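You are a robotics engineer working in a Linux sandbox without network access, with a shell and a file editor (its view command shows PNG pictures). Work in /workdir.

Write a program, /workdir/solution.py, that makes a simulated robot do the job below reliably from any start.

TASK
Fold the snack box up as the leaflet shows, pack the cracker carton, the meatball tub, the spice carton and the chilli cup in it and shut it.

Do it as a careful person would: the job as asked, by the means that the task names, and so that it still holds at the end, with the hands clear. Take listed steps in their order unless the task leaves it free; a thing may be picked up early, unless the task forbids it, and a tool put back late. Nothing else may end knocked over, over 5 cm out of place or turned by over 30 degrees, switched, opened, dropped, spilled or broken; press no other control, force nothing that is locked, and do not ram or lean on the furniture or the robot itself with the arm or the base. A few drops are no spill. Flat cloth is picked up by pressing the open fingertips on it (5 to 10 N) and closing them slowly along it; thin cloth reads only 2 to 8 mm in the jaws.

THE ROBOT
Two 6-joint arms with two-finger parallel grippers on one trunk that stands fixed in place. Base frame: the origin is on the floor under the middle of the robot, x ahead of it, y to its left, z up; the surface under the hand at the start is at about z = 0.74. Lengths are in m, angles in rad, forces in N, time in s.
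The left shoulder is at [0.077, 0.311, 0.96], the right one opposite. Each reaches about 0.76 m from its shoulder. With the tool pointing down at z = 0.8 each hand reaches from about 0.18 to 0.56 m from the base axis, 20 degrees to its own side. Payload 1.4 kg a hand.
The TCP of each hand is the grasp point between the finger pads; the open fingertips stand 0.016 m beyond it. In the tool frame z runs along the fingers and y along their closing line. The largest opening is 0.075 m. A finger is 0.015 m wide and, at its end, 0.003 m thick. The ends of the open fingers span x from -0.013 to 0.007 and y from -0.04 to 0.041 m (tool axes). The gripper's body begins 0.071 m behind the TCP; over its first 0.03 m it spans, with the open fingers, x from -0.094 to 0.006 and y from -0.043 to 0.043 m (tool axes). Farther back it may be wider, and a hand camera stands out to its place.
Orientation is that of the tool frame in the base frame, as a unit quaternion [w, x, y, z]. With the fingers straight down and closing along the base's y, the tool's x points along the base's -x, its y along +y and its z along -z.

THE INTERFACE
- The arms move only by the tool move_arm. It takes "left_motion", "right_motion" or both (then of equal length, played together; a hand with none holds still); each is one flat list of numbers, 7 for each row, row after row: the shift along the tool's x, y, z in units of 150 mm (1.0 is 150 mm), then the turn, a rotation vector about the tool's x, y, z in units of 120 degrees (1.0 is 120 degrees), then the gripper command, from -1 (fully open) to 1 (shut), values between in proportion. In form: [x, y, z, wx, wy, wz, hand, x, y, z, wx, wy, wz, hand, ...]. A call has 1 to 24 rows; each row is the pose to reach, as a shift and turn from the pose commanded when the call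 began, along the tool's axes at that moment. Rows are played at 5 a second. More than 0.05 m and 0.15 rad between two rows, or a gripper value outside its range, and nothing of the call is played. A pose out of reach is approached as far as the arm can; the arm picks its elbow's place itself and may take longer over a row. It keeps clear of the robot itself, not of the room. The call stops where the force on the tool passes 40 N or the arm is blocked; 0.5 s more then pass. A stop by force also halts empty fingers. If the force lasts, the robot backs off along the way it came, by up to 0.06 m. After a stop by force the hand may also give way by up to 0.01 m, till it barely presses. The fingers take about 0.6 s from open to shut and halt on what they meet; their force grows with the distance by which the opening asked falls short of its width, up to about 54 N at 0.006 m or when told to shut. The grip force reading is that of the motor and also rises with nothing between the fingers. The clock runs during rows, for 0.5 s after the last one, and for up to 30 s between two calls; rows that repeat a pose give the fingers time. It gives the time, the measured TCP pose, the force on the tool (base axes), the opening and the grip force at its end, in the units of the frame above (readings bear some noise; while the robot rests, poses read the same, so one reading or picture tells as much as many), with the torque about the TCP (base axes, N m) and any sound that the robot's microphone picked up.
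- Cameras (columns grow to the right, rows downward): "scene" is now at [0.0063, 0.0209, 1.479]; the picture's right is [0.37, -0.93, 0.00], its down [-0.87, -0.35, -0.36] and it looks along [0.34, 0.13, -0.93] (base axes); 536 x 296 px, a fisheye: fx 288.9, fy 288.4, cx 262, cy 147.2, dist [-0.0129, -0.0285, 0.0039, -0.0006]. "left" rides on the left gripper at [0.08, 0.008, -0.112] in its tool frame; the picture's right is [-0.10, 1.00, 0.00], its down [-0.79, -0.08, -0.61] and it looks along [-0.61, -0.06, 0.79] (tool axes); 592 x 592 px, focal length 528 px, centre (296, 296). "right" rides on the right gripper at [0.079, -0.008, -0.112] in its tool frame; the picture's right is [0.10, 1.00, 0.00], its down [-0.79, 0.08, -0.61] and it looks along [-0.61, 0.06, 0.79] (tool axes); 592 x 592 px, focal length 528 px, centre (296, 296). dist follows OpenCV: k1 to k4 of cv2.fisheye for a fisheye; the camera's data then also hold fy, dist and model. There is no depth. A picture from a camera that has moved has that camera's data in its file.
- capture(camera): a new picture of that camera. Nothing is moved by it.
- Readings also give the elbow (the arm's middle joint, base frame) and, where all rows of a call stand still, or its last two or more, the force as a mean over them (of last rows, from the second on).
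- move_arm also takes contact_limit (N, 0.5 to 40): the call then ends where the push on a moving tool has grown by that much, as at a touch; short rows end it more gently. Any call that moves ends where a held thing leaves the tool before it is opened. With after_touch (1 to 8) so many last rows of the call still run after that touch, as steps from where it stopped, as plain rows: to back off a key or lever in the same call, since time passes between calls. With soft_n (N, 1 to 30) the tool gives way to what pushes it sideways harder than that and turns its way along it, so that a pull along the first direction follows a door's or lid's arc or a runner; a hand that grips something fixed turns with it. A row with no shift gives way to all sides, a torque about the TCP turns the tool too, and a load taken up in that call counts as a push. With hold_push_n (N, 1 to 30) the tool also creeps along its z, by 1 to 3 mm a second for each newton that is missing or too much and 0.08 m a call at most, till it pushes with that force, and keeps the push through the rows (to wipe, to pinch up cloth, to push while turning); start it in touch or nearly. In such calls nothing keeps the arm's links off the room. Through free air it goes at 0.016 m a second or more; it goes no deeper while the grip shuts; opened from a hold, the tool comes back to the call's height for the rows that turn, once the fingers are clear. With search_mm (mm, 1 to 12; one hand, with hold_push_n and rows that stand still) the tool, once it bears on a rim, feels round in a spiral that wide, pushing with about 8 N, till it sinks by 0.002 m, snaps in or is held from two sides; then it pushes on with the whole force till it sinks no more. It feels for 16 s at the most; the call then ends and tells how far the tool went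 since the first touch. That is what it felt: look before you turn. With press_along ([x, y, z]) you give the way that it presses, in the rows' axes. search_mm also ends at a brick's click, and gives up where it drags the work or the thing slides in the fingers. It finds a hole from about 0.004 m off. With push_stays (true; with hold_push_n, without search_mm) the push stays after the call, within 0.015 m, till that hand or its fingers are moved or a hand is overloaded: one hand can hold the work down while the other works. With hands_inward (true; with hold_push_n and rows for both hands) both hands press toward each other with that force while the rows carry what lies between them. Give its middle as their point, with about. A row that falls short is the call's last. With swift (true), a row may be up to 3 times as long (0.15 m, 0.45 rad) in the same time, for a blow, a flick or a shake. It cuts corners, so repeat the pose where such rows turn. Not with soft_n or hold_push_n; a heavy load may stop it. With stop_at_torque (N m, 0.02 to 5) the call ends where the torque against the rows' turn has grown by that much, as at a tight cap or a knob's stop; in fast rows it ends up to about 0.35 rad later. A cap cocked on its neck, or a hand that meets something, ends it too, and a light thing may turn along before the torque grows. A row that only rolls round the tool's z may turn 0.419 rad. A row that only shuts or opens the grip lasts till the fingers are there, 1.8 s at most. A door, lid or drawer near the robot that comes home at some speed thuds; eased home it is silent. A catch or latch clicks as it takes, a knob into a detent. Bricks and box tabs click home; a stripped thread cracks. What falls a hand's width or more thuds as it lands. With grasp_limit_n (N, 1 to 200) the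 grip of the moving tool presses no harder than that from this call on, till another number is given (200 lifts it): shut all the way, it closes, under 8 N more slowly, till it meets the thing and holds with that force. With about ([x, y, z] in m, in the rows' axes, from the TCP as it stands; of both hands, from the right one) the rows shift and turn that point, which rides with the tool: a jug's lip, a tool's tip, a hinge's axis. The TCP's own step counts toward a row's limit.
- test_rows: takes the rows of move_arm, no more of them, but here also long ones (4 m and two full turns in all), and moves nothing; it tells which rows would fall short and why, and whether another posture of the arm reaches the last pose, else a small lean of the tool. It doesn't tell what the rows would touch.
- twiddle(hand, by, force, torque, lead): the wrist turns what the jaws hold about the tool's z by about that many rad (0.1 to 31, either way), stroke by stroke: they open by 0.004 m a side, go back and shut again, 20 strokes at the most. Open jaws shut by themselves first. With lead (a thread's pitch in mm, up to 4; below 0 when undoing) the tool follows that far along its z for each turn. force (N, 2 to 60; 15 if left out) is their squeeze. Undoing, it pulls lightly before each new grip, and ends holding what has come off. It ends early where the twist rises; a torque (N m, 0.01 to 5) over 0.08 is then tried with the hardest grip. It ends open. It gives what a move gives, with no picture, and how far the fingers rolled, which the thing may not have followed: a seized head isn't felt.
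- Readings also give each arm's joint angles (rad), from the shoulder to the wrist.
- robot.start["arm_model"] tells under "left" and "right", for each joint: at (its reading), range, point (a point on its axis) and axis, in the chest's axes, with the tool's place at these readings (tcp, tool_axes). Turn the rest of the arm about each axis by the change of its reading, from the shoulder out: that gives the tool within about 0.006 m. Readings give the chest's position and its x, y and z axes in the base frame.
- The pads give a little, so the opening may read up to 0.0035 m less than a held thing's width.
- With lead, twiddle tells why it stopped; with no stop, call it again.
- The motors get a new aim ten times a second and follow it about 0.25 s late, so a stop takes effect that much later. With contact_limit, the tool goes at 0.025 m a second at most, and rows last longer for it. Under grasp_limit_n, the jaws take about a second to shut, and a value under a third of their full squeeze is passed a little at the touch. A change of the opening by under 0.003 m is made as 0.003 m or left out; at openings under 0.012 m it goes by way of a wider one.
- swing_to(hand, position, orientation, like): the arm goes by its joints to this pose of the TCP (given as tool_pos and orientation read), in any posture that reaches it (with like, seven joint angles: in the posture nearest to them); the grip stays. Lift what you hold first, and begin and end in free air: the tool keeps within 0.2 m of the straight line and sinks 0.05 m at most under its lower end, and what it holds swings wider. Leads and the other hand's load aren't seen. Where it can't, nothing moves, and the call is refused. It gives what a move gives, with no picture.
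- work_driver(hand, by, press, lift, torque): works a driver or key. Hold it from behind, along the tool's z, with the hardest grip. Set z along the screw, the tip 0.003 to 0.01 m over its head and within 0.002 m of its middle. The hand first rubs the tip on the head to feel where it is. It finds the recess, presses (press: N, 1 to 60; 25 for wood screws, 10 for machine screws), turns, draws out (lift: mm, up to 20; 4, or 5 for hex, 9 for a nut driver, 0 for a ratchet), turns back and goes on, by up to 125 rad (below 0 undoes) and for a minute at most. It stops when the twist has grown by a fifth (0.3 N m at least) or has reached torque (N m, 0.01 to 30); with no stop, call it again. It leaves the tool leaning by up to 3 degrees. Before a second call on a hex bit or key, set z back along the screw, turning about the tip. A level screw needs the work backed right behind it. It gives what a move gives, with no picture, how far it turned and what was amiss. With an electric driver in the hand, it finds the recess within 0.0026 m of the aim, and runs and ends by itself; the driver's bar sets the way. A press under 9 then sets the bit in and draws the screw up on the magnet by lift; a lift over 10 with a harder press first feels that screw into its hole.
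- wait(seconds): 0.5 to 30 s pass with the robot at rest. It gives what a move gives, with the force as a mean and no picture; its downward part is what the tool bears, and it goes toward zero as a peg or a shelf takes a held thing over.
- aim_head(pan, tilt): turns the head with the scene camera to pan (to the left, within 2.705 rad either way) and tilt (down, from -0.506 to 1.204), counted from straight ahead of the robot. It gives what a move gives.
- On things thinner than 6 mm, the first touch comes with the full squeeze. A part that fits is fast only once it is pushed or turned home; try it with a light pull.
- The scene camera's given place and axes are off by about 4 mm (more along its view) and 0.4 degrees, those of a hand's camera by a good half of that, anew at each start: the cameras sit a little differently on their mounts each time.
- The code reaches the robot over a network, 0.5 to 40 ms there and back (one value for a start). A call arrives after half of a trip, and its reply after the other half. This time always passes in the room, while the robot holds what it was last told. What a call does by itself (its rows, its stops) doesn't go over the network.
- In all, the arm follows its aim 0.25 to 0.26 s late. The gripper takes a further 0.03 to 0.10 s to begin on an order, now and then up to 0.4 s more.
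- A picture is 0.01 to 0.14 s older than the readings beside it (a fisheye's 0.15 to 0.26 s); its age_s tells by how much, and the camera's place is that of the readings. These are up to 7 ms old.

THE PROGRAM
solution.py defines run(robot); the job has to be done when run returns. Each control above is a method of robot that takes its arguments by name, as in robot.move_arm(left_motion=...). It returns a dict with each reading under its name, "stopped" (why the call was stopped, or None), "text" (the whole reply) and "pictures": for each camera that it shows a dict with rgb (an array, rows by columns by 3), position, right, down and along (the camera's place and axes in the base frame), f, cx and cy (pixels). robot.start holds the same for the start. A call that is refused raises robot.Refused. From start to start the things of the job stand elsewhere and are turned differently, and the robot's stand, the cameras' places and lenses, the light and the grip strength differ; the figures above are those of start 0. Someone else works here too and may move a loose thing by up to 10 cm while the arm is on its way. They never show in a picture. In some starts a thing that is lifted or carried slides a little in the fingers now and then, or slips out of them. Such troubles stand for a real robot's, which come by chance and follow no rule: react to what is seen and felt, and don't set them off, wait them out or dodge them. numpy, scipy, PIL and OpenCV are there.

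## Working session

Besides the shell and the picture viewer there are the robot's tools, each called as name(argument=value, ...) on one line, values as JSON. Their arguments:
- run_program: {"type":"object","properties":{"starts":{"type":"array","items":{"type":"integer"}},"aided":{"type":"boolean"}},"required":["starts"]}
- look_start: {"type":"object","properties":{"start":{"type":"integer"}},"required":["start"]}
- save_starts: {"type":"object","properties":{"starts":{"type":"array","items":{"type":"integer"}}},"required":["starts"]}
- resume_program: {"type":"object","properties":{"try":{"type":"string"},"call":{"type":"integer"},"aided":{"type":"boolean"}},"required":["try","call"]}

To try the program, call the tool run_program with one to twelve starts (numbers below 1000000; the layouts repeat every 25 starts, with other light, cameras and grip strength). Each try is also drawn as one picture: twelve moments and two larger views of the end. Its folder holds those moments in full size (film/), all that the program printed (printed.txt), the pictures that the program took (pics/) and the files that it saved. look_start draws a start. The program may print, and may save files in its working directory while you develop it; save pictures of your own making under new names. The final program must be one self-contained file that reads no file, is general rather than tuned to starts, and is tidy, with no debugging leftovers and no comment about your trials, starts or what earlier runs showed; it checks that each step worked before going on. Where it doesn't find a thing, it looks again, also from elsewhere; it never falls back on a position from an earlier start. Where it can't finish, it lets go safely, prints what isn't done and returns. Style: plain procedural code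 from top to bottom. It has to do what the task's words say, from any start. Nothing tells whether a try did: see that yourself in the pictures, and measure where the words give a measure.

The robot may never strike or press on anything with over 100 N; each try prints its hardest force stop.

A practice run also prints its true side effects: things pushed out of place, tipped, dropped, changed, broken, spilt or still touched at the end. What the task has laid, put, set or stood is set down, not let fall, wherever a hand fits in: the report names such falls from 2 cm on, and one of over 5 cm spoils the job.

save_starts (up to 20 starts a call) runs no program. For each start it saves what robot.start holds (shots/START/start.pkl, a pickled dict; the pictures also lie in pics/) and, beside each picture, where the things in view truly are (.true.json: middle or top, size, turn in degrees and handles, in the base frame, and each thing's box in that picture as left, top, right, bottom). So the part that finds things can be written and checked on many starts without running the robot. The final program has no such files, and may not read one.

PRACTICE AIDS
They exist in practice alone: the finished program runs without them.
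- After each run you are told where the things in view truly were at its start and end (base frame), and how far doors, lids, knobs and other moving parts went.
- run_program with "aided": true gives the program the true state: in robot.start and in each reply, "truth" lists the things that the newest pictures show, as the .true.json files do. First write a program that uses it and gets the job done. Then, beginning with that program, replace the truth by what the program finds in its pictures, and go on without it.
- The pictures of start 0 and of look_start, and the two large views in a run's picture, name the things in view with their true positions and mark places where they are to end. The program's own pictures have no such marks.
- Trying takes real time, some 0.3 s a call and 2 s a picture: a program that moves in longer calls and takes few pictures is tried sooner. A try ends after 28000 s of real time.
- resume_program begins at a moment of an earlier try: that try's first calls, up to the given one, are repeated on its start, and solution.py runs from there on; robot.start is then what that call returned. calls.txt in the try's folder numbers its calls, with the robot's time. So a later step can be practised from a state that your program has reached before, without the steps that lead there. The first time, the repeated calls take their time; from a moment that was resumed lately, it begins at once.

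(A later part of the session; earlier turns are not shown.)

```bash
cd /workdir; cat src/a_arm.py src/b_box.py src/d_fold.py
```

```text
"""Fold the snack box as its leaflet shows, pack the four goods in it and shut it.

Lengths are in mm, angles in degrees (joint angles in rad), forces in N.
The box frame has its origin under the middle of the box's base, y toward the front wall and z up.
"""
import re

import cv2
import numpy as np
from scipy.spatial.transform import Rotation

HANDS = ("left", "right")
S = {}  # the robot, its last readings and all that has been measured so far

# ------------------------------------------------------------------ frames

X, Y, Z = np.eye(3)


def vec(*values):
    return np.array(values, float)


def unit(v):
    return v / np.maximum(np.linalg.norm(v, axis=-1, keepdims=True), 1e-9)


def spin(rotvec):
    return cv2.Rodrigues(np.array(rotvec, float))[0]


def unspin(matrix):
    return Rotation.from_matrix(matrix).as_rotvec()


def rot(axis, degrees):
    return spin(np.radians(degrees) * np.asarray(axis, float))


def heading(degrees):
    return vec(np.cos(np.radians(degrees)), np.sin(np.radians(degrees)), 0)


def bearing(v):
    return np.degrees(np.arctan2(v[1], v[0]))


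def wrap(degrees, period=360):
    return (degrees + period / 2) % period - period / 2


# ------------------------------------------------------------------ arm model

SIDE = {"left": 1, "right": -1}
JOINT_LOW = vec(-2.583, -1.535, 0.035, -1.535, 0.035, -2.059)
JOINT_HIGH = vec(3.019, 2.059, 3.054, 1.535, 3.106, 2.059)
JOINT_POINTS = vec([60, 0, -40.9], [80, 0, 0], [80, 0, 264], [325, 0, 324], [399, 0, 324], [434.4, 0, 324])
LINK_MASS = vec(0, 1.47, 0.98, 0.47, 0.40, 0.6)
LINK_MIDDLE = vec([60, 0, 0], [80, 0, 130], [200, 0, 320], [380, 0, 375], [400, 0, 324], [480, 0, 315])
STIFFNESS = vec(80, 80, 80, 10, 10, 10)  # N m per rad
USUAL_LAG = np.radians([0.2, 0.65, 0.45, 0.45, 0.45, 0.4])  # by which friction holds a joint back
MOST_SHIFT, MOST_TURN = 108, 0.35  # with its command farther off than this, the arm counts as blocked
DOWN = np.diag([-1.0, 1, -1])
FINGER_END = 16  # beyond the TCP
OPEN = 75


def shoulder(hand):
    return vec(60, 300 * SIDE[hand], 960)


def links(hand, q):
    """Joint points, joint axes, link frames, TCP and tool axes at these joint angles."""
    s = SIDE[hand]
    turn, shift = np.eye(3), vec(0, 300 * s, 960)
    points, axes, frames = [], [], []
    for point, axis, angle in zip(JOINT_POINTS, (-s * Z, Y, Y, Y, s * Z, -s * X), q - vec(0, 0, 1, 0, 1, 0) * np.pi / 2):
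        points.append(turn @ point + shift)
        axes.append(turn @ axis)
        turn = turn @ spin(axis * angle)
        shift = points[-1] - turn @ point
        frames.append((turn, shift))
    return np.array(points), np.array(axes), frames, turn @ vec(565.4, 0, 280) + shift, turn @ rot(Y, 90)


def joints_at(hand, tcp, axes):
    """Joint angles for a tool pose; the elbow comes out straight where the pose is too far away."""
    s = SIDE[hand]
    wrist = tcp - axes @ vec(44, 0, 166.4) - shoulder(hand)
    yaw = np.arctan2(wrist[1], wrist[0])
    local = spin(-yaw * Z) @ axes
    sway = np.arcsin(np.clip(local[1, 2], -1, 1))
    pitch = (np.arctan2(-local[2, 2], local[0, 2]) + np.pi / 2) % (2 * np.pi) - np.pi / 2
    out, up = np.hypot(*wrist[:2]) - 20 - 74 * np.cos(pitch), wrist[2] + 74 * np.sin(pitch)
    far, upper, fore = np.hypot(out, up), 264, np.hypot(245, 60)
    elbow = np.pi - np.arccos(np.clip((upper**2 + fore**2 - far**2) / (2 * upper * fore), -1, 1)) + np.arctan2(60, 245)
    lift = np.arctan2(out, up) - np.arccos(np.clip((upper**2 + far**2 - fore**2) / (2 * upper * far), -1, 1))
    rest = (spin(pitch * Y) @ spin(sway * Z)).T @ local
    roll = np.arctan2(rest[2, 1], rest[1, 1])
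    return vec(-s * yaw, lift, elbow, pitch - lift - elbow + np.pi / 2, np.pi / 2 + s * sway, -s * roll)


def weight_torques(hand, q):
    points, axes, frames, _, _ = links(hand, q)
    middles = np.array([turn @ middle + shift for (turn, shift), middle in zip(frames, LINK_MIDDLE)])
    return vec(*[axes[j] @ np.cross(LINK_MASS[j:] @ (middles[j:] - points[j]), -0.00981 * Z) for j in range(6)])


def true_pose(hand, q, errors=None):
    """Where the tool truly is. errors: joint offsets, joint flex, the base's shift and turn."""
    e = S["errors"][hand] if errors is None else errors
    tcp, axes = links(hand, q + e[0:6] + e[6:12] * weight_torques(hand, q))[3:]
    tilt = spin(e[15:18])
    return shoulder(hand) + tilt @ (tcp - shoulder(hand)) + e[12:15], tilt @ axes


def true_joints(hand, tcp, axes):
    """The joint readings at which the tool truly has this pose."""
    e = S["errors"][hand]
    back = spin(-e[15:18])
    q = joints_at(hand, shoulder(hand) + back @ (tcp - e[12:15] - shoulder(hand)), back @ axes) - e[0:6]
    return q - e[6:12] * weight_torques(hand, q)


# ------------------------------------------------------------------ moving
#
# An aim tells where a fingertip is to be: the middle between the fingertips (finger 0), or the
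# inner edge of the one on the tool's +y or -y side (finger 1 or -1), and with what force it pushes.
# The jaws are told to shut by squeeze beyond the width that they are expected to have.


def aim(tip, axes, width=0, finger=0, force=(0, 0, 0), squeeze=0):
    return {"tip": vec(*tip), "axes": axes, "width": width, "finger": finger, "force": vec(*force), "squeeze": squeeze}


def tip_offset(width, finger):
    return vec(0, finger * width / 2, FINGER_END)


def tcp_of(goal):
    return goal["tip"] - goal["axes"] @ tip_offset(goal["width"], goal["finger"])


def joints_for(hand, goal):
    return true_joints(hand, tcp_of(goal), goal["axes"])


def spare(hand, goal):
    """How far (rad) the arm stays from its limits at this aim."""
    q = joints_for(hand, goal)
    return min((q - JOINT_LOW).min(), (JOINT_HIGH - q).min(), (q[2] - 0.4) / 2)


def read_pose(hand):
    w, *xyz = S["reply"][hand + "_orientation"]
    return 1000 * vec(*S["reply"][hand + "_tool_pos"]), Rotation.from_quat([*xyz, w]).as_matrix()


def read_joints(hand):
    return joints_at(hand, *read_pose(hand))


def read_width(hand):
    return 1000 * S["reply"][hand + "_gripper_width"]


def read_tip(hand, finger=0):
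    tcp, axes = true_pose(hand, read_joints(hand))
    return tcp + axes @ tip_offset(read_width(hand), finger)


def leverage(hand, q, width, finger):
    """Joint torques per newton at the fingertip."""
    points, axes, _, tcp, tool = links(hand, q)
    return np.cross(axes, tcp + tool @ tip_offset(width, finger) - points) / 1000


def read_push(hand, finger=0):
    """The force that the fingertip exerts, from how far the soft joints trail their command."""
    q, trust = read_joints(hand), vec(1, 0.7, 1, 8, 8, 8)
    torques = STIFFNESS * (joints_at(hand, *S["sent"][hand]) - S["sense"][hand] * S["lag"][hand] - q)
    return np.linalg.lstsq(leverage(hand, q, read_width(hand), finger) * trust[:, None], torques * trust, rcond=None)[0]


def call(name, **arguments):
    reply = getattr(S["robot"], name)(**arguments)
    if "left_tool_pos" in reply:
        S["reply"] = reply
    return reply


def adopt(hand, width):
    """Make the pose at which the arm stands its command."""
    S["sent"][hand], S["sense"][hand] = read_pose(hand), np.zeros(6)
    tcp, axes = true_pose(hand, read_joints(hand))
    S["aim"][hand] = aim(tcp + FINGER_END * axes[:, 2], axes, width)
    try:
        call("swing_to", hand=hand, position=S["reply"][hand + "_tool_pos"], orientation=S["reply"][hand + "_orientation"])
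    except S["robot"].Refused:
        pass


def steps(start, goals, step, turn):
    """The aims from start through the goals, at most step and turn apart."""
    way = []
    for goal in goals:
        first = tcp_of(start) + start["axes"] @ tip_offset(start["width"], goal["finger"])
        about = unspin(start["axes"].T @ goal["axes"])
        far = max(np.linalg.norm(goal["tip"] - first), np.linalg.norm(tcp_of(goal) - tcp_of(start)))
        pushed = np.linalg.norm(goal["force"] - start["force"])
        count = int(np.ceil(max(far / step, np.degrees(np.linalg.norm(about)) / turn, pushed / 5, 0.01) - 1e-3))
        for t in np.arange(1, count + 1) / count:
            way.append(aim(first + t * (goal["tip"] - first), start["axes"] @ spin(t * about),
                           start["width"] + t * (goal["width"] - start["width"]), goal["finger"],
                           start["force"] + t * (goal["force"] - start["force"]), goal["squeeze"]))
        start = goal
    return way


def commands(hand, way):
    """Tool poses to command along the way, led on by what friction and the wanted force take from the joints."""
    poses, before = [], read_joints(hand)
    for goal in way:
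        q = joints_for(hand, goal)
        S["sense"][hand] = np.clip(S["sense"][hand] + (q - before) / vec(1, 1, 1, 2, 2, 2) / 0.0006, -1, 1)
        load = leverage(hand, q, goal["width"], goal["finger"]) @ goal["force"] / STIFFNESS
        tcp, axes = links(hand, q + load)[3:]
        first, frame = links(hand, q)[3:]
        load /= max(1, np.linalg.norm(tcp - first) / MOST_SHIFT, np.linalg.norm(unspin(frame.T @ axes)) / MOST_TURN)
        poses.append(links(hand, q + S["sense"][hand] * S["lag"][hand] + load)[3:])
        before = q
    return poses


def play(ways, persist=0, **options):
    """Take one or both hands along ways of equal length. Returns why they were stopped, or None.

    With persist, they go on that many times when something slips between the jaws.
    """
    poses = {hand: [S["sent"][hand]] + commands(hand, way) for hand, way in ways.items()}
    rows, places = [], []
    for i in range(len(next(iter(ways.values())))):
        legs = {hand: (p[i + 1][0] - p[i][0], unspin(p[i][1].T @ p[i + 1][1])) for hand, p in poses.items()}
        count = 1 + int(max(max(np.linalg.norm(shift) / 48, np.linalg.norm(about) / 0.145) for shift, about in legs.values()))
        for t in np.arange(1, count + 1) / count:
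            places.append(i)
            rows.append({hand: (poses[hand][i][0] + t * shift, poses[hand][i][1] @ spin(t * about), ways[hand][i])
                         for hand, (shift, about) in legs.items()})
    for first in range(0, len(rows), 24):
        motions = {hand + "_motion": [] for hand in ways}
        for row in rows[first:first + 24]:
            for hand, (tcp, axes, goal) in row.items():
                origin, frame = S["sent"][hand]
                grip = np.clip(1 - 2 * (goal["width"] - goal["squeeze"]) / OPEN, -1, 1)
                motions[hand + "_motion"] += vec(*((tcp - origin) @ frame / 150), *np.degrees(unspin(frame.T @ axes)) / 120, grip).tolist()
        reply = call("move_arm", **motions, **options)
        stopped = reply["stopped"] or ("out of reach" if "out of reach" in reply["text"] else None)
        if stopped:
            where = re.search(r"stopped in row (\d+)", reply["text"])
            last = first + (int(where[1]) if where else len(rows[first:first + 24])) - 1
            recover({hand: goal for hand, (_, _, goal) in rows[min(last, len(rows) - 1)].items()})
            if persist and "left the tool" in reply["text"]:
                return play({hand: way[places[min(last, len(rows) - 1)]:] for hand, way in ways.items()}, persist - 1, **options)
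            return stopped
        for hand, (tcp, axes, goal) in row.items():
            S["sent"][hand], S["aim"][hand] = (tcp, axes), goal
    return None


def recover(reached):
    """A stop takes the load off both hands; the one that had no part in it bears on again."""
    bearing_on = {hand: [goal] for hand, goal in S["aim"].items() if hand not in reached and goal["force"].any()}
    for hand in HANDS:
        goal = reached.get(hand, S["aim"][hand])
        adopt(hand, goal["width"] - goal["squeeze"])
    if bearing_on:
        play(bearing_on)


def move(hand, goals, step=25, turn=5.5, rest=0, **options):
    way = steps(S["aim"][hand], goals, step, turn)
    return play({hand: way + way[-1:] * rest}, **options)


def across(v, goal):
    """What is left of v beside the direction in which the aim pushes."""
    return v - unit(goal["force"]) * (v @ unit(goal["force"]))


def work(ways, firm=6, close=2):
    """Take the soft arms along their ways against what they meet, step by step.

    Each hand pushes as its aim says and, across that, with up to firm more to keep to its way.
    Returns how far the hands stay from the last aims.
    """
    for left in range(len(next(iter(ways.values()))), 0, -1):
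        goals = {hand: way[-left] for hand, way in ways.items()}
        for _ in range(4):
            extra = {hand: across(read_push(hand, goal["finger"]), goal) for hand, goal in goals.items()}
            play({hand: [dict(goal, force=goal["force"] + unit(extra[hand]) * min(firm, np.linalg.norm(extra[hand])))]
                  for hand, goal in goals.items()})
            miss = max(np.linalg.norm(across(read_tip(hand, goal["finger"]) - goal["tip"], goal)) for hand, goal in goals.items())
            if miss < (close if left == 1 else 6):
                break
        S["aim"].update(goals)
        if miss > 14:
            break
    return miss


def swing(hand, *goals):
    """Go through free air by the joints; the grip stays."""
    q, way, now = joints_for(hand, S["aim"][hand]), [], S["aim"][hand]
    for goal in goals:
        first, q = q, joints_for(hand, goal)
        count = 1 + int(np.linalg.norm((q - first) * vec(1.4, 1.4, 1.2, 1, 1, 1)) / 0.14)
        for t in np.arange(1, count + 1) / count:
            tcp, axes = true_pose(hand, first + t * (q - first))
            way.append(aim(tcp + FINGER_END * axes[:, 2], axes, now["width"], squeeze=now["squeeze"]))
    return play({hand: way})


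def lean(toward, by, roll=0):
    """Tool axes with the gripper's body leant toward a bearing; at roll 0 the +y finger is on that side."""
    return rot(Z, toward) @ rot(Y, by) @ rot(Z, roll - 90) @ DOWN


def begin(robot):
    S.update(robot=robot, reply=robot.start, sent={}, aim={})
    S["errors"] = {hand: np.zeros(24) for hand in HANDS}
    S["lag"] = {hand: USUAL_LAG.copy() for hand in HANDS}
    S["sense"] = {hand: np.zeros(6) for hand in HANDS}
    for hand in HANDS:
        adopt(hand, OPEN)


# ------------------------------------------------------------------ the box

BASE_X, BASE_Y = 91.5, 81.5
EAR_Y, WALL_Y, TOP_Y = 78.2, 130.6, 137.5
WING_X, FLAP_Y = 87.0, 284.0
TABLE = 740


def mirrored(half):
    return half + [(-x, y) for x, y in half[::-1]]


def panel_table():
    """name: parent, a point of its crease, the way it extends when flat, its outline in the flat blank."""
    table = {
        "base": (None, (0, 0), (0, 1), mirrored([(BASE_X, BASE_Y), (BASE_X, -BASE_Y)])),
        "front wall": ("base", (0, BASE_Y), (0, 1), mirrored([(92.9, WALL_Y), (92.9, BASE_Y)])),
        "wall top": ("front wall", (0, WALL_Y), (0, 1), mirrored([(88.5, TOP_Y), (88.9, WALL_Y)])),
        "inner wall": ("wall top", (0, TOP_Y), (0, 1), mirrored(
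            [(34, 183.5), (35, 186.5), (67.5, 186.5), (68.5, 183.5), (85.7, 183.5), (88.5, TOP_Y)])),
        "back wall": ("base", (0, -BASE_Y), (0, -1), mirrored([(BASE_X, -BASE_Y), (BASE_X, -WALL_Y)])),
        "lid": ("back wall", (0, -WALL_Y), (0, -1), mirrored([(WING_X, -WALL_Y), (WING_X, -FLAP_Y)])),
        "flap": ("lid", (0, -FLAP_Y), (0, -1), mirrored([(82.1, -FLAP_Y), (70.4, -324.7)])),
    }
    for end, s in ENDS.items():
        for name, parent, crease, out, outline in (
                (" side", "base", (BASE_X, 0), (1, 0),
                 [(BASE_X, EAR_Y), (140.4, EAR_Y), (140.4, -EAR_Y), (BASE_X, -EAR_Y)]),
                (" front ear", end + " side", (0, EAR_Y), (0, 1),
                 [(94.7, EAR_Y), (94.7, 137.3), (128.4, 137.3), (138.5, 117.1), (138.4, EAR_Y)]),
                (" back ear", end + " side", (0, -EAR_Y), (0, -1),
                 [(138.4, -EAR_Y), (138.5, -115), (128.4, -135.1), (94.6, -135.1), (94.6, -EAR_Y)]),
                (" wing", "lid", (WING_X, 0), (1, 0),
                 [(WING_X, -137.1), (99.3, -141), (110.3, -152), (119.3, -165.6), (127.8, -182.5), (127.8, -261.5),
                  (WING_X, -277.5)])):
            table[end + name] = (parent, (s * crease[0], crease[1]), (s * out[0], out[1]),
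                                 [(s * x, y) for x, y in outline[::s]])
    return table


ENDS = {"far": 1, "near": -1}
PANELS = panel_table()
CREASES = list(PANELS)[1:]


def panel_frames(angles):
    """For each panel, the turn and shift that take the flat blank's points to their place in the box frame."""
    frames = {"base": (np.eye(3), np.zeros(3))}
    for name in CREASES:
        parent, crease, out, _ = PANELS[name]
        turn, shift = frames[parent]
        fold, pivot = rot(np.cross([*out, 0], Z), angles[name]), vec(*crease, 1)
        frames[name] = turn @ fold, shift + turn @ (pivot - fold @ pivot)
    return frames


def on_panel(name, point, changes=None):
    """Box-frame place of a point of the flat blank, as the box stands or with some angles changed."""
    turn, shift = panel_frames({**S["angles"], **(changes or {})})[name]
    return turn @ np.array(point, float) + shift


def from_box(point):
    origin, yaw = S["box"]
    return origin + rot(Z, yaw) @ np.array(point, float)


def to_box(point):
    origin, yaw = S["box"]
    return (point - origin) @ rot(Z, yaw)


def at(tip, axes, width=0, finger=0, force=(0, 0, 0), squeeze=0):
    """An aim given in the box frame."""
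    turn = rot(Z, S["box"][1])
    return aim(from_box(tip), turn @ axes, width, finger, turn @ vec(*force), squeeze)


def tilted(x, y, closing):
    """Tool axes leant toward +x and +y by these angles, the +y finger lying toward the bearing closing."""
    z = -unit(vec(np.tan(np.radians(x)), np.tan(np.radians(y)), 1))
    across = unit(np.cross(heading(closing), z))
    return np.c_[across, np.cross(z, across), z]


def pinching(name, point, axes, changes=None, width=2, squeeze=4, force=(0, 0, 0)):
    """The aim that has the jaws round a panel; point and axes are given on the flat blank."""
    turn, shift = panel_frames({**S["angles"], **(changes or {})})[name]
    return at(turn @ vec(*point, 1) + shift, turn @ axes, width, 0, force, squeeze)


def facing(along, closing):
    """Tool axes from the direction of the fingers and that of the +y finger."""
    return np.c_[np.cross(closing, along), closing, along]


# ------------------------------------------------------------------ pressing and sliding


def press(hand, spot, axes, force, width=0, height=2):
    """From above the spot (box frame), come down on it lightly and then bear on it."""
    move(hand, [at([*spot, height + 15], axes, width)])
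    move(hand, [at([*spot, height - 1], axes, width), at([*spot, height], axes, width, 0, (0, 0, -force))], step=6)


def lift_off(hand, by=30):
    """Take the load off where the fingertips stand, then raise them."""
    goal = S["aim"][hand]
    tip = read_tip(hand, goal["finger"])
    move(hand, [aim(tip + up * Z, goal["axes"], goal["width"], goal["finger"]) for up in (0, 4, by)], step=15)


def slide(hands, origin, yaw):
    """Slide the box to a new place under the hands that bear on it."""
    first, first_yaw = S["box"]
    held = {hand: (to_box(read_tip(hand)) * [1, 1, 0] + [0, 0, 2], S["aim"][hand]) for hand in hands}
    count = 2 + int(max(np.linalg.norm(origin - first), 4 * abs(yaw - first_yaw)) / 10)
    ways = {hand: [] for hand in hands}
    for t in np.arange(1, count + 1) / count:
        S["box"] = first + t * (origin - first), first_yaw + t * (yaw - first_yaw)
        for hand, (spot, goal) in held.items():
            ways[hand].append(dict(goal, tip=from_box(spot)))
    work(ways)
```

```bash
cd /workdir; cat exp/dev.py exp/ops.py
```

```text
"""dev harness: loads src/*.py into one namespace, logs calls, saves state after every call so a run can be resumed"""
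import sys,glob,pickle,copy,traceback,time,os
for _f in sorted(glob.glob('/workdir/src/*.py')): exec(compile(open(_f).read(),_f,'exec'),globals())
np.set_printoptions(precision=1,suppress=True,linewidth=200)
D={'n':0,'log':[],'truth':{},'marks':{}}
SH={'right side':'Sn','left side':'Sf','right front ear':'Efn','left front ear':'Eff','right back ear':'Ebn','left back ear':'Ebf','front wall':'FW','wall top':'WT','inner wall':'IW','back wall':'BW','lid':'L','lid flap':'LF','right lid wing':'Wn','left lid wing':'Wf'}
_call=call
def call(name,**a):
    r=_call(name,**a)
    if name!='test_rows': D['n']+=1
    for t in r.get('truth',[]): D['truth'][t['name']]=dict(t,n=D['n'])
    e={k:v for k,v in r.items() if k not in('pictures','arm_model','truth','text')}; e.update(n=D['n'],name=name,truth=dict(D['truth']),args=a,sent0=dict(S['sent']))
    D['log'].append(e)
    if name in('move_arm','swing_to','wait'):
        for l in r['text'].split('\n'):
            if l and not l.startswith(('left_','right_','chest','head','time_s','left joints','right joints','truth','stops so far')): print('  >>',D['n'],l[:160])
    return r
def mark(tag=''):
    """a resumable moment"""
    D['marks'][D['n']]=copy.deepcopy(({k:v for k,v in S.items() if k not in('robot','reply')},{k:v for k,v in S['reply'].items() if k not in('pictures','text','truth')},D['truth'])); print('MARK',D['n'],tag,'t=%.0f'%S['reply']['time_s'])
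def start(robot,at=None):
    sys.stdout=open('log.txt','w',buffering=1); D.update(n=0,log=[],truth={},marks={})
    if at is None: begin(robot)
    else:
        D['marks']={k:v for k,v in pickle.load(open(glob.glob(f'/workdir/runs/{at[0]}*')[0]+'/marks.pkl','rb')).items() if k<=at[1]}
        s,r,t=copy.deepcopy(D['marks'][at[1]]); S.update(s); S.update(robot=robot,reply=robot.start if 'left_tool_pos' in robot.start else r); D.update(n=at[1],truth=t)
    for t in robot.start.get('truth',[]): D['truth'][t['name']]=dict(t,n=D['n'])
def finish():
    if sys.exc_info()[0]: print(traceback.format_exc()[-900:])
    mark('end'); pickle.dump(D['marks'],open('marks.pkl','wb')); pickle.dump(D['log'],open('log.pkl','wb'))
def true_angles(): return {v:D['truth']['snack box '+k]['now'] for k,v in SH.items() if 'snack box '+k in D['truth']}
def true_box():
    b=D['truth']['snack box']; return vec(b['centre'][0]*1000,b['centre'][1]*1000,740),wrap(b['yaw']-180)
def angles():
    b=D['truth'].get('snack box'); T=D['truth']
    return ' '.join(f"{v}={T['snack box '+k]['now']:.0f}{'' if T['snack box '+k]['n']==D['n'] else '?'}" for k,v in SH.items() if 'snack box '+k in T and abs(T['snack box '+k]['now'])>0.5)+(f" box {b['centre'][0]*1000:.0f} {b['centre'][1]*1000:.0f} {b['centre'][2]*1000-741:.0f} y{wrap(b['yaw']-180):.0f} t{b['tilt']}" if b else '')
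def rep(h,tag='',finger=0):
    o,y=S.get('box',(vec(0,0,740),0)); B=rot(Z,y)
    print(D['n'],tag,h[0],'tip',(read_tip(h,finger)-o)@B,'F',read_push(h,finger)@B,'w %.1f'%read_width(h),S['reply'][h+'_grasp_force'],'|',angles())
def cap(c): return call('capture',camera=c)
NM={'Sn':'near side','Sf':'far side','Efn':'near front ear','Eff':'far front ear','Ebn':'near back ear','Ebf':'far back ear','FW':'front wall','WT':'wall top','IW':'inner wall','BW':'back wall','L':'lid','LF':'flap','Wn':'near wing','Wf':'far wing'}
def truth(pic=None):
    "take box pose and angles from the newest truth"
    if pic: cap(pic)
    S['box']=true_box(); S.setdefault('angles',{n:0 for n in CREASES}); S['angles'].update({NM[k]:v for k,v in true_angles().items()})
PARK={'left':aim([250,500,980],lean(225,15,-90),75),'right':aim([200,-600,980],lean(115,15,-90),75)}
if os.environ.get('DRY'):
    import guard as _G
    _play=play
    def play(ways,**o):
        gp=lambda g:(tcp_of(g)/1000,g['axes'],g['width']/1000); worst=99
        for i in range(len(next(iter(ways.values())))):
            g={h:ways[h][i] if h in ways else S['aim'][h] for h in HANDS}
            try: worst=min(worst,_G.armgap(gp(g['left']),gp(g['right'])))
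            except TypeError: pass
        if worst<20: print('call',D['n']+1,[f'{f.name}:{f.lineno}' for f in traceback.extract_stack()[-4:-1]],'true gap %.0f'%worst,file=sys.stderr)
        return _play(ways,**o)
from dev import *
def edge_frame(name,along):
    "points by their distance outward from the crease and their height; the bearing outward; the panel's length and slope"
    _,crease,out,outline=PANELS[name]; out=vec(*out,0); hinge=vec(*crease,0)@out; L=(np.array(outline)@out[:2]).max(); th=S['angles'][name]
    if name=='inner wall': L=183.5; hinge=WALL_Y; th+=S['angles']['wall top']
    return (lambda u,z:out*(hinge+u)+np.cross(Z,out)*along+z*Z),out,hinge,L-hinge,th
def reach(h,g,up=50):
    swing(h,dict(g,tip=g['tip']+up*Z))
def stroke(h,name,along,roll,N=200,Fd=21,amax=28,turn=5,a0=-3):
    pt,out,hinge,L,th=edge_frame(name,along); az=bearing(out); f=-1 if roll==0 else 1
    R=lambda a:lean(az,-a,roll); e=L*np.cos(np.radians(th)); w=min(74,e+28); s=w-e-5; F=-Fd*Z-out; a=a0
    g=at(pt(-s,25),R(a),w,f); swing(h,dict(g,tip=g['tip']+50*Z))
    move(h,[g],rest=2,grasp_limit_n=N)
    move(h,[at(pt(-s,4),R(a),w,f),at(pt(-s,2),R(a),w,f,F/5),at(pt(-s,2),R(a),w,f,F)],step=7); rep(h,'in',f)
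    place=lambda:to_box(read_tip(h,f))@out-hinge
    while S['reply'][h+'_grasp_force']<7 and w>e+6:
        u=place(); w-=3.2
        move(h,[at(pt(u,2),R(a),w,f,F)],rest=1); print('  a %.1f in %.1f out %.1f grip %.1f'%(a,place(),place()+read_width(h)-e,S['reply'][h+'_grasp_force']))
        if place()-u>1.5: a+=0.7
    u=place(); w=read_width(h)
    play({h:[at(pt(u+2.5*k,2),R(a+(amax-a)*k/4),w-1-3.2*k,f,F) for k in(1,2,3,4)]}); rep(h,'up',f)
    t=to_box(read_tip(h,f))*[1,1,0]; w=read_width(h); a=amax
    move(h,[at(t+2*Z,R(a),w+3,f,(0,0,-6)),at(t+2*Z,R(a),w+8,f),at(t+25*Z,R(a),w+8,f),at(t+60*Z,R(0),w+8,f)],step=15); print('rest',angles()); truth()
OTHER={'left':'right','right':'left'}
def both(h,way,**k):
    m=work({h:way,OTHER[h]:[S['aim'][OTHER[h]]]*len(way)},**k); rep(h,'miss %.1f'%m,way[-1]['finger']); return m
def sweep(h,name,along,roll,N=5,w=60):
    pt,out,hinge,L,th=edge_frame(name,along); az=bearing(out); f=1 if roll==0 else -1
    c=lambda a:np.cos(np.radians(a)); s=lambda a:np.sin(np.radians(a))
    R=lean(az,5,roll); z0=max(1.5,L*s(th)-12)
    move(h,[at(pt(L*c(th)+10,50),R,w,f),at(pt(L*c(th)+10,z0+8),R,w,f)]); move(h,[at(pt(L*c(th)+10,z0),R,w,f)],step=4)
    move(h,[at(pt(L*c(th),z0),R,w,f,-N*out)],step=4); rep(h,'edge',f)
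    both(h,[at(pt(L*c(a),z0+L*(s(a)-s(th))),R,w,f,-N*c(a)*(c(a)*out+s(a)*Z)) for a in np.linspace(th,65,7)[1:]],close=6)
    both(h,[at(pt(38*c(a)+s(a),1+38*s(a)-c(a)),lean(az,0,roll),w,f) for a in(75,90,105,120,132,142)])
    move(h,[at(pt(38*c(a)+s(a),1+38*s(a)-c(a)),lean(az,0,roll),w,f) for a in(130,110,90,70)],step=5)
    move(h,[at(pt(16,65),lean(az,0,roll),w,f)]); print('rest',angles()); truth()
def hold(h,spot,axes,F=12,w=0):
    swing(h,at([*spot,70],axes,w)); press(h,spot,axes,F,w)
def park(h):
    lift_off(h,70); swing(h,PARK[h])
def ratchet(h,name,along,roll,N=6,Fd=16,amax=45):
    pt,out,hinge,L,th=edge_frame(name,along); az=bearing(out); f=-1 if roll==0 else 1
    R=lambda a:lean(az,-a,roll); reach_=L*np.cos(np.radians(th)); s=min(20,66-reach_); w=min(74,s+reach_+8)
    swing(h,at(pt(-s,70),R(0),w,f)); move(h,[at(pt(-s,60),R(0),w,f)],rest=2,grasp_limit_n=N)
    move(h,[at(pt(-s,12),R(0),w,f)]); move(h,[at(pt(-s,2),R(0),w,f,(0,0,-4)),at(pt(-s,2),R(-2),w,f,(0,0,-Fd))],step=5); rep(h,'in',f)
    move(h,[at(pt(-s,2),R(-2),s+reach_,f,(0,0,-Fd),8)],rest=3); rep(h,'shut',f)
    for a in list(np.linspace(0,amax,4)[1:])+[amax]*4:
        w=read_width(h); u=to_box(read_tip(h,f))@out-hinge
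        move(h,[at(pt(u,2),R(a),max(w-5,2),f,(0,0,-Fd),10)],rest=1); rep(h,a,f)
        if a==amax and read_width(h)>w-2: break
    t=to_box(read_tip(h,f))*[1,1,0]; w=read_width(h)
    move(h,[at(t+2*Z,R(a),w+3,f,(0,0,-6)),at(t+2*Z,R(a/2),min(w+20,74),f,(0,0,-4)),at(t+2*Z,R(0),min(w+40,74),f),at(t+60*Z,R(0),min(w+40,74),f)],step=15); print('rest',angles()); truth()
CAM={'left':(vec(80,8,-112),unit(vec(-0.61,-0.06,0.79)),unit(vec(-0.10,1,0))),'right':(vec(79,-8,-112),unit(vec(-0.61,0.06,0.79)),unit(vec(0.10,1,0)))}
def view(h,target,toward,elev,dist,flip=False):
    "aim that has the camera look at the target (box frame) from a bearing and elevation"
    d=-(heading(toward)*np.cos(np.radians(elev))+Z*np.sin(np.radians(elev))); r=unit(np.cross(d,Z))*(-1 if flip else 1)
    p,a,rt=CAM[h]; rt=unit(rt-a*(rt@a)); R=np.c_[r,np.cross(d,r),d]@np.c_[rt,np.cross(a,rt),a].T
    return at(vec(*target)-d*dist-R@p+R[:,2]*16,R,75)
def raise_edge(h,name,along,roll,N=7,w=62,tilt=6,top=40):
    pt,out,hinge,L,th=edge_frame(name,along); az=bearing(out); f=1 if roll==0 else -1
    c=lambda a:np.cos(np.radians(a)); s=lambda a:np.sin(np.radians(a)); o=OTHER[h]
    R=lean(az,tilt,roll); e=L*c(th)
    move(h,[at(pt(e+8,50),R,w,f),at(pt(e+8,10),R,w,f)])
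    move(h,[at(pt(e+8,-1),R,w,f),at(pt(e+8,0),R,w,f,(0,0,-1.5)),at(pt(e,0),R,w,f,-1.5*Z-3*out),at(pt(e,0),R,w,f,-1*Z-N*out)],step=5); rep(h,'edge',f)
    for a in np.linspace(th,top,6)[1:]:
        both(h,[at(pt(L*c(a),L*(s(a)-s(th))),R,w,f,-N*(c(a)*out+s(a)*Z))],close=6,firm=5)
    both(h,[at(pt(L*c(a),L*(s(a)-s(th))-3),R,w,f,-n*(c(a)*out+s(a)*Z)) for a,n in ((50,5),(60,3),(68,1))],close=6)
    both(h,[at(pt(38*c(a)+s(a),1+38*s(a)-c(a)),lean(az,0,roll),w,f) for a in(80,95,110,122,132,142)])
    move(h,[at(pt(38*c(a)+s(a),1+38*s(a)-c(a)),lean(az,0,roll),w,f) for a in(130,110,90,70)],step=5)
    move(h,[at(pt(16,65),lean(az,0,roll),w,f)]); print('rest',angles()); truth()

def carry(h,s,origin,yaw,roll,y=0):
    "move the box by a side wall"
    R=lean(0,0,roll); p=on_panel('far side' if s>0 else 'near side',[s*118,y,1]); p[2]=22
    swing(h,at(p+60*Z,R,40)); move(h,[at(p+55*Z,R,40)],rest=1); move(h,[at(p,R,40)])
    p[0]=s*91.5
    move(h,[at(p,R,2,0,squeeze=4)],rest=3,grasp_limit_n=15); rep(h,'held')
    S['box']=(origin,yaw); move(h,[at(p,R,2,0,squeeze=4)],step=15); work({h:[at(p,R,2,0,squeeze=4)]}); rep(h,'moved')
    move(h,[at(p,R,15),at(p,R,30),at(p+60*Z,R,30)]); truth('scene'); print(angles())

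def tip_up(h,inner,outer,out,roll,grip,Fd,tilts,first=-3.5,w=74,slack=4):
    "inner finger on the card, outer one beyond the edge; shut and tip the hand over the inner fingertip"
    az=bearing(out); f=-1 if roll==0 else 1; R=lambda a:lean(az,-a,roll)
    w=min(74,(outer-inner)@out+slack); g=at(inner+23*Z,R(first),w,f)
    if np.linalg.norm(g['tip']-S['aim'][h]['tip'])>90: swing(h,dict(g,tip=g['tip']+40*Z))
    move(h,[g],rest=2,grasp_limit_n=grip)
    move(h,[at(inner+3*Z,R(first),w,f),at(inner,R(first),w,f,(0,0,-min(6,Fd)))],step=7); rep(h,'down',f)
    mid=to_box(read_tip(h)); mid[2]=inner[2]; w=(outer-inner)@out
    move(h,[at(mid,R(first),w,0,(0,0,-min(6,Fd)),w)],rest=5); rep(h,'shut',f)
    for a in tilts:
        p=to_box(read_tip(h,f)); p[2]=inner[2]; w=read_width(h)
        move(h,[at(p,R(a),w,f,(0,0,-Fd),w+5)],turn=4); rep(h,a,f)
        if S['reply'][h+'_grasp_force']<2.5 or read_width(h)<w-12: break
    t=to_box(read_tip(h,f)); t[2]=2; w=read_width(h)
    move(h,[at(t,R(a),w+3,f,(0,0,-min(6,Fd))),at(t,R(a),min(74,w+8),f),at(t+30*Z,R(a),min(74,w+8),f),at(t+50*Z,R(0),min(74,w+8),f)],step=15); print('rest',angles()); truth()

def shove(h,way,most=10,close=4,tries=4):
    "push along each aim's force direction, harder until the tip gets there"
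    need=np.linalg.norm(way[0]['force'])
    for g in way:
        n=unit(g['force'])
        for _ in range(tries):
            play({h:[dict(g,force=n*need)]})
            miss=(g['tip']-read_tip(h,g['finger']))@n
            need=np.clip(need+0.2*miss,0,most)
            if miss<close: break
        if miss>14: break
    rep(h,'need %.1f miss %.1f'%(need,miss),g['finger']); return miss
```

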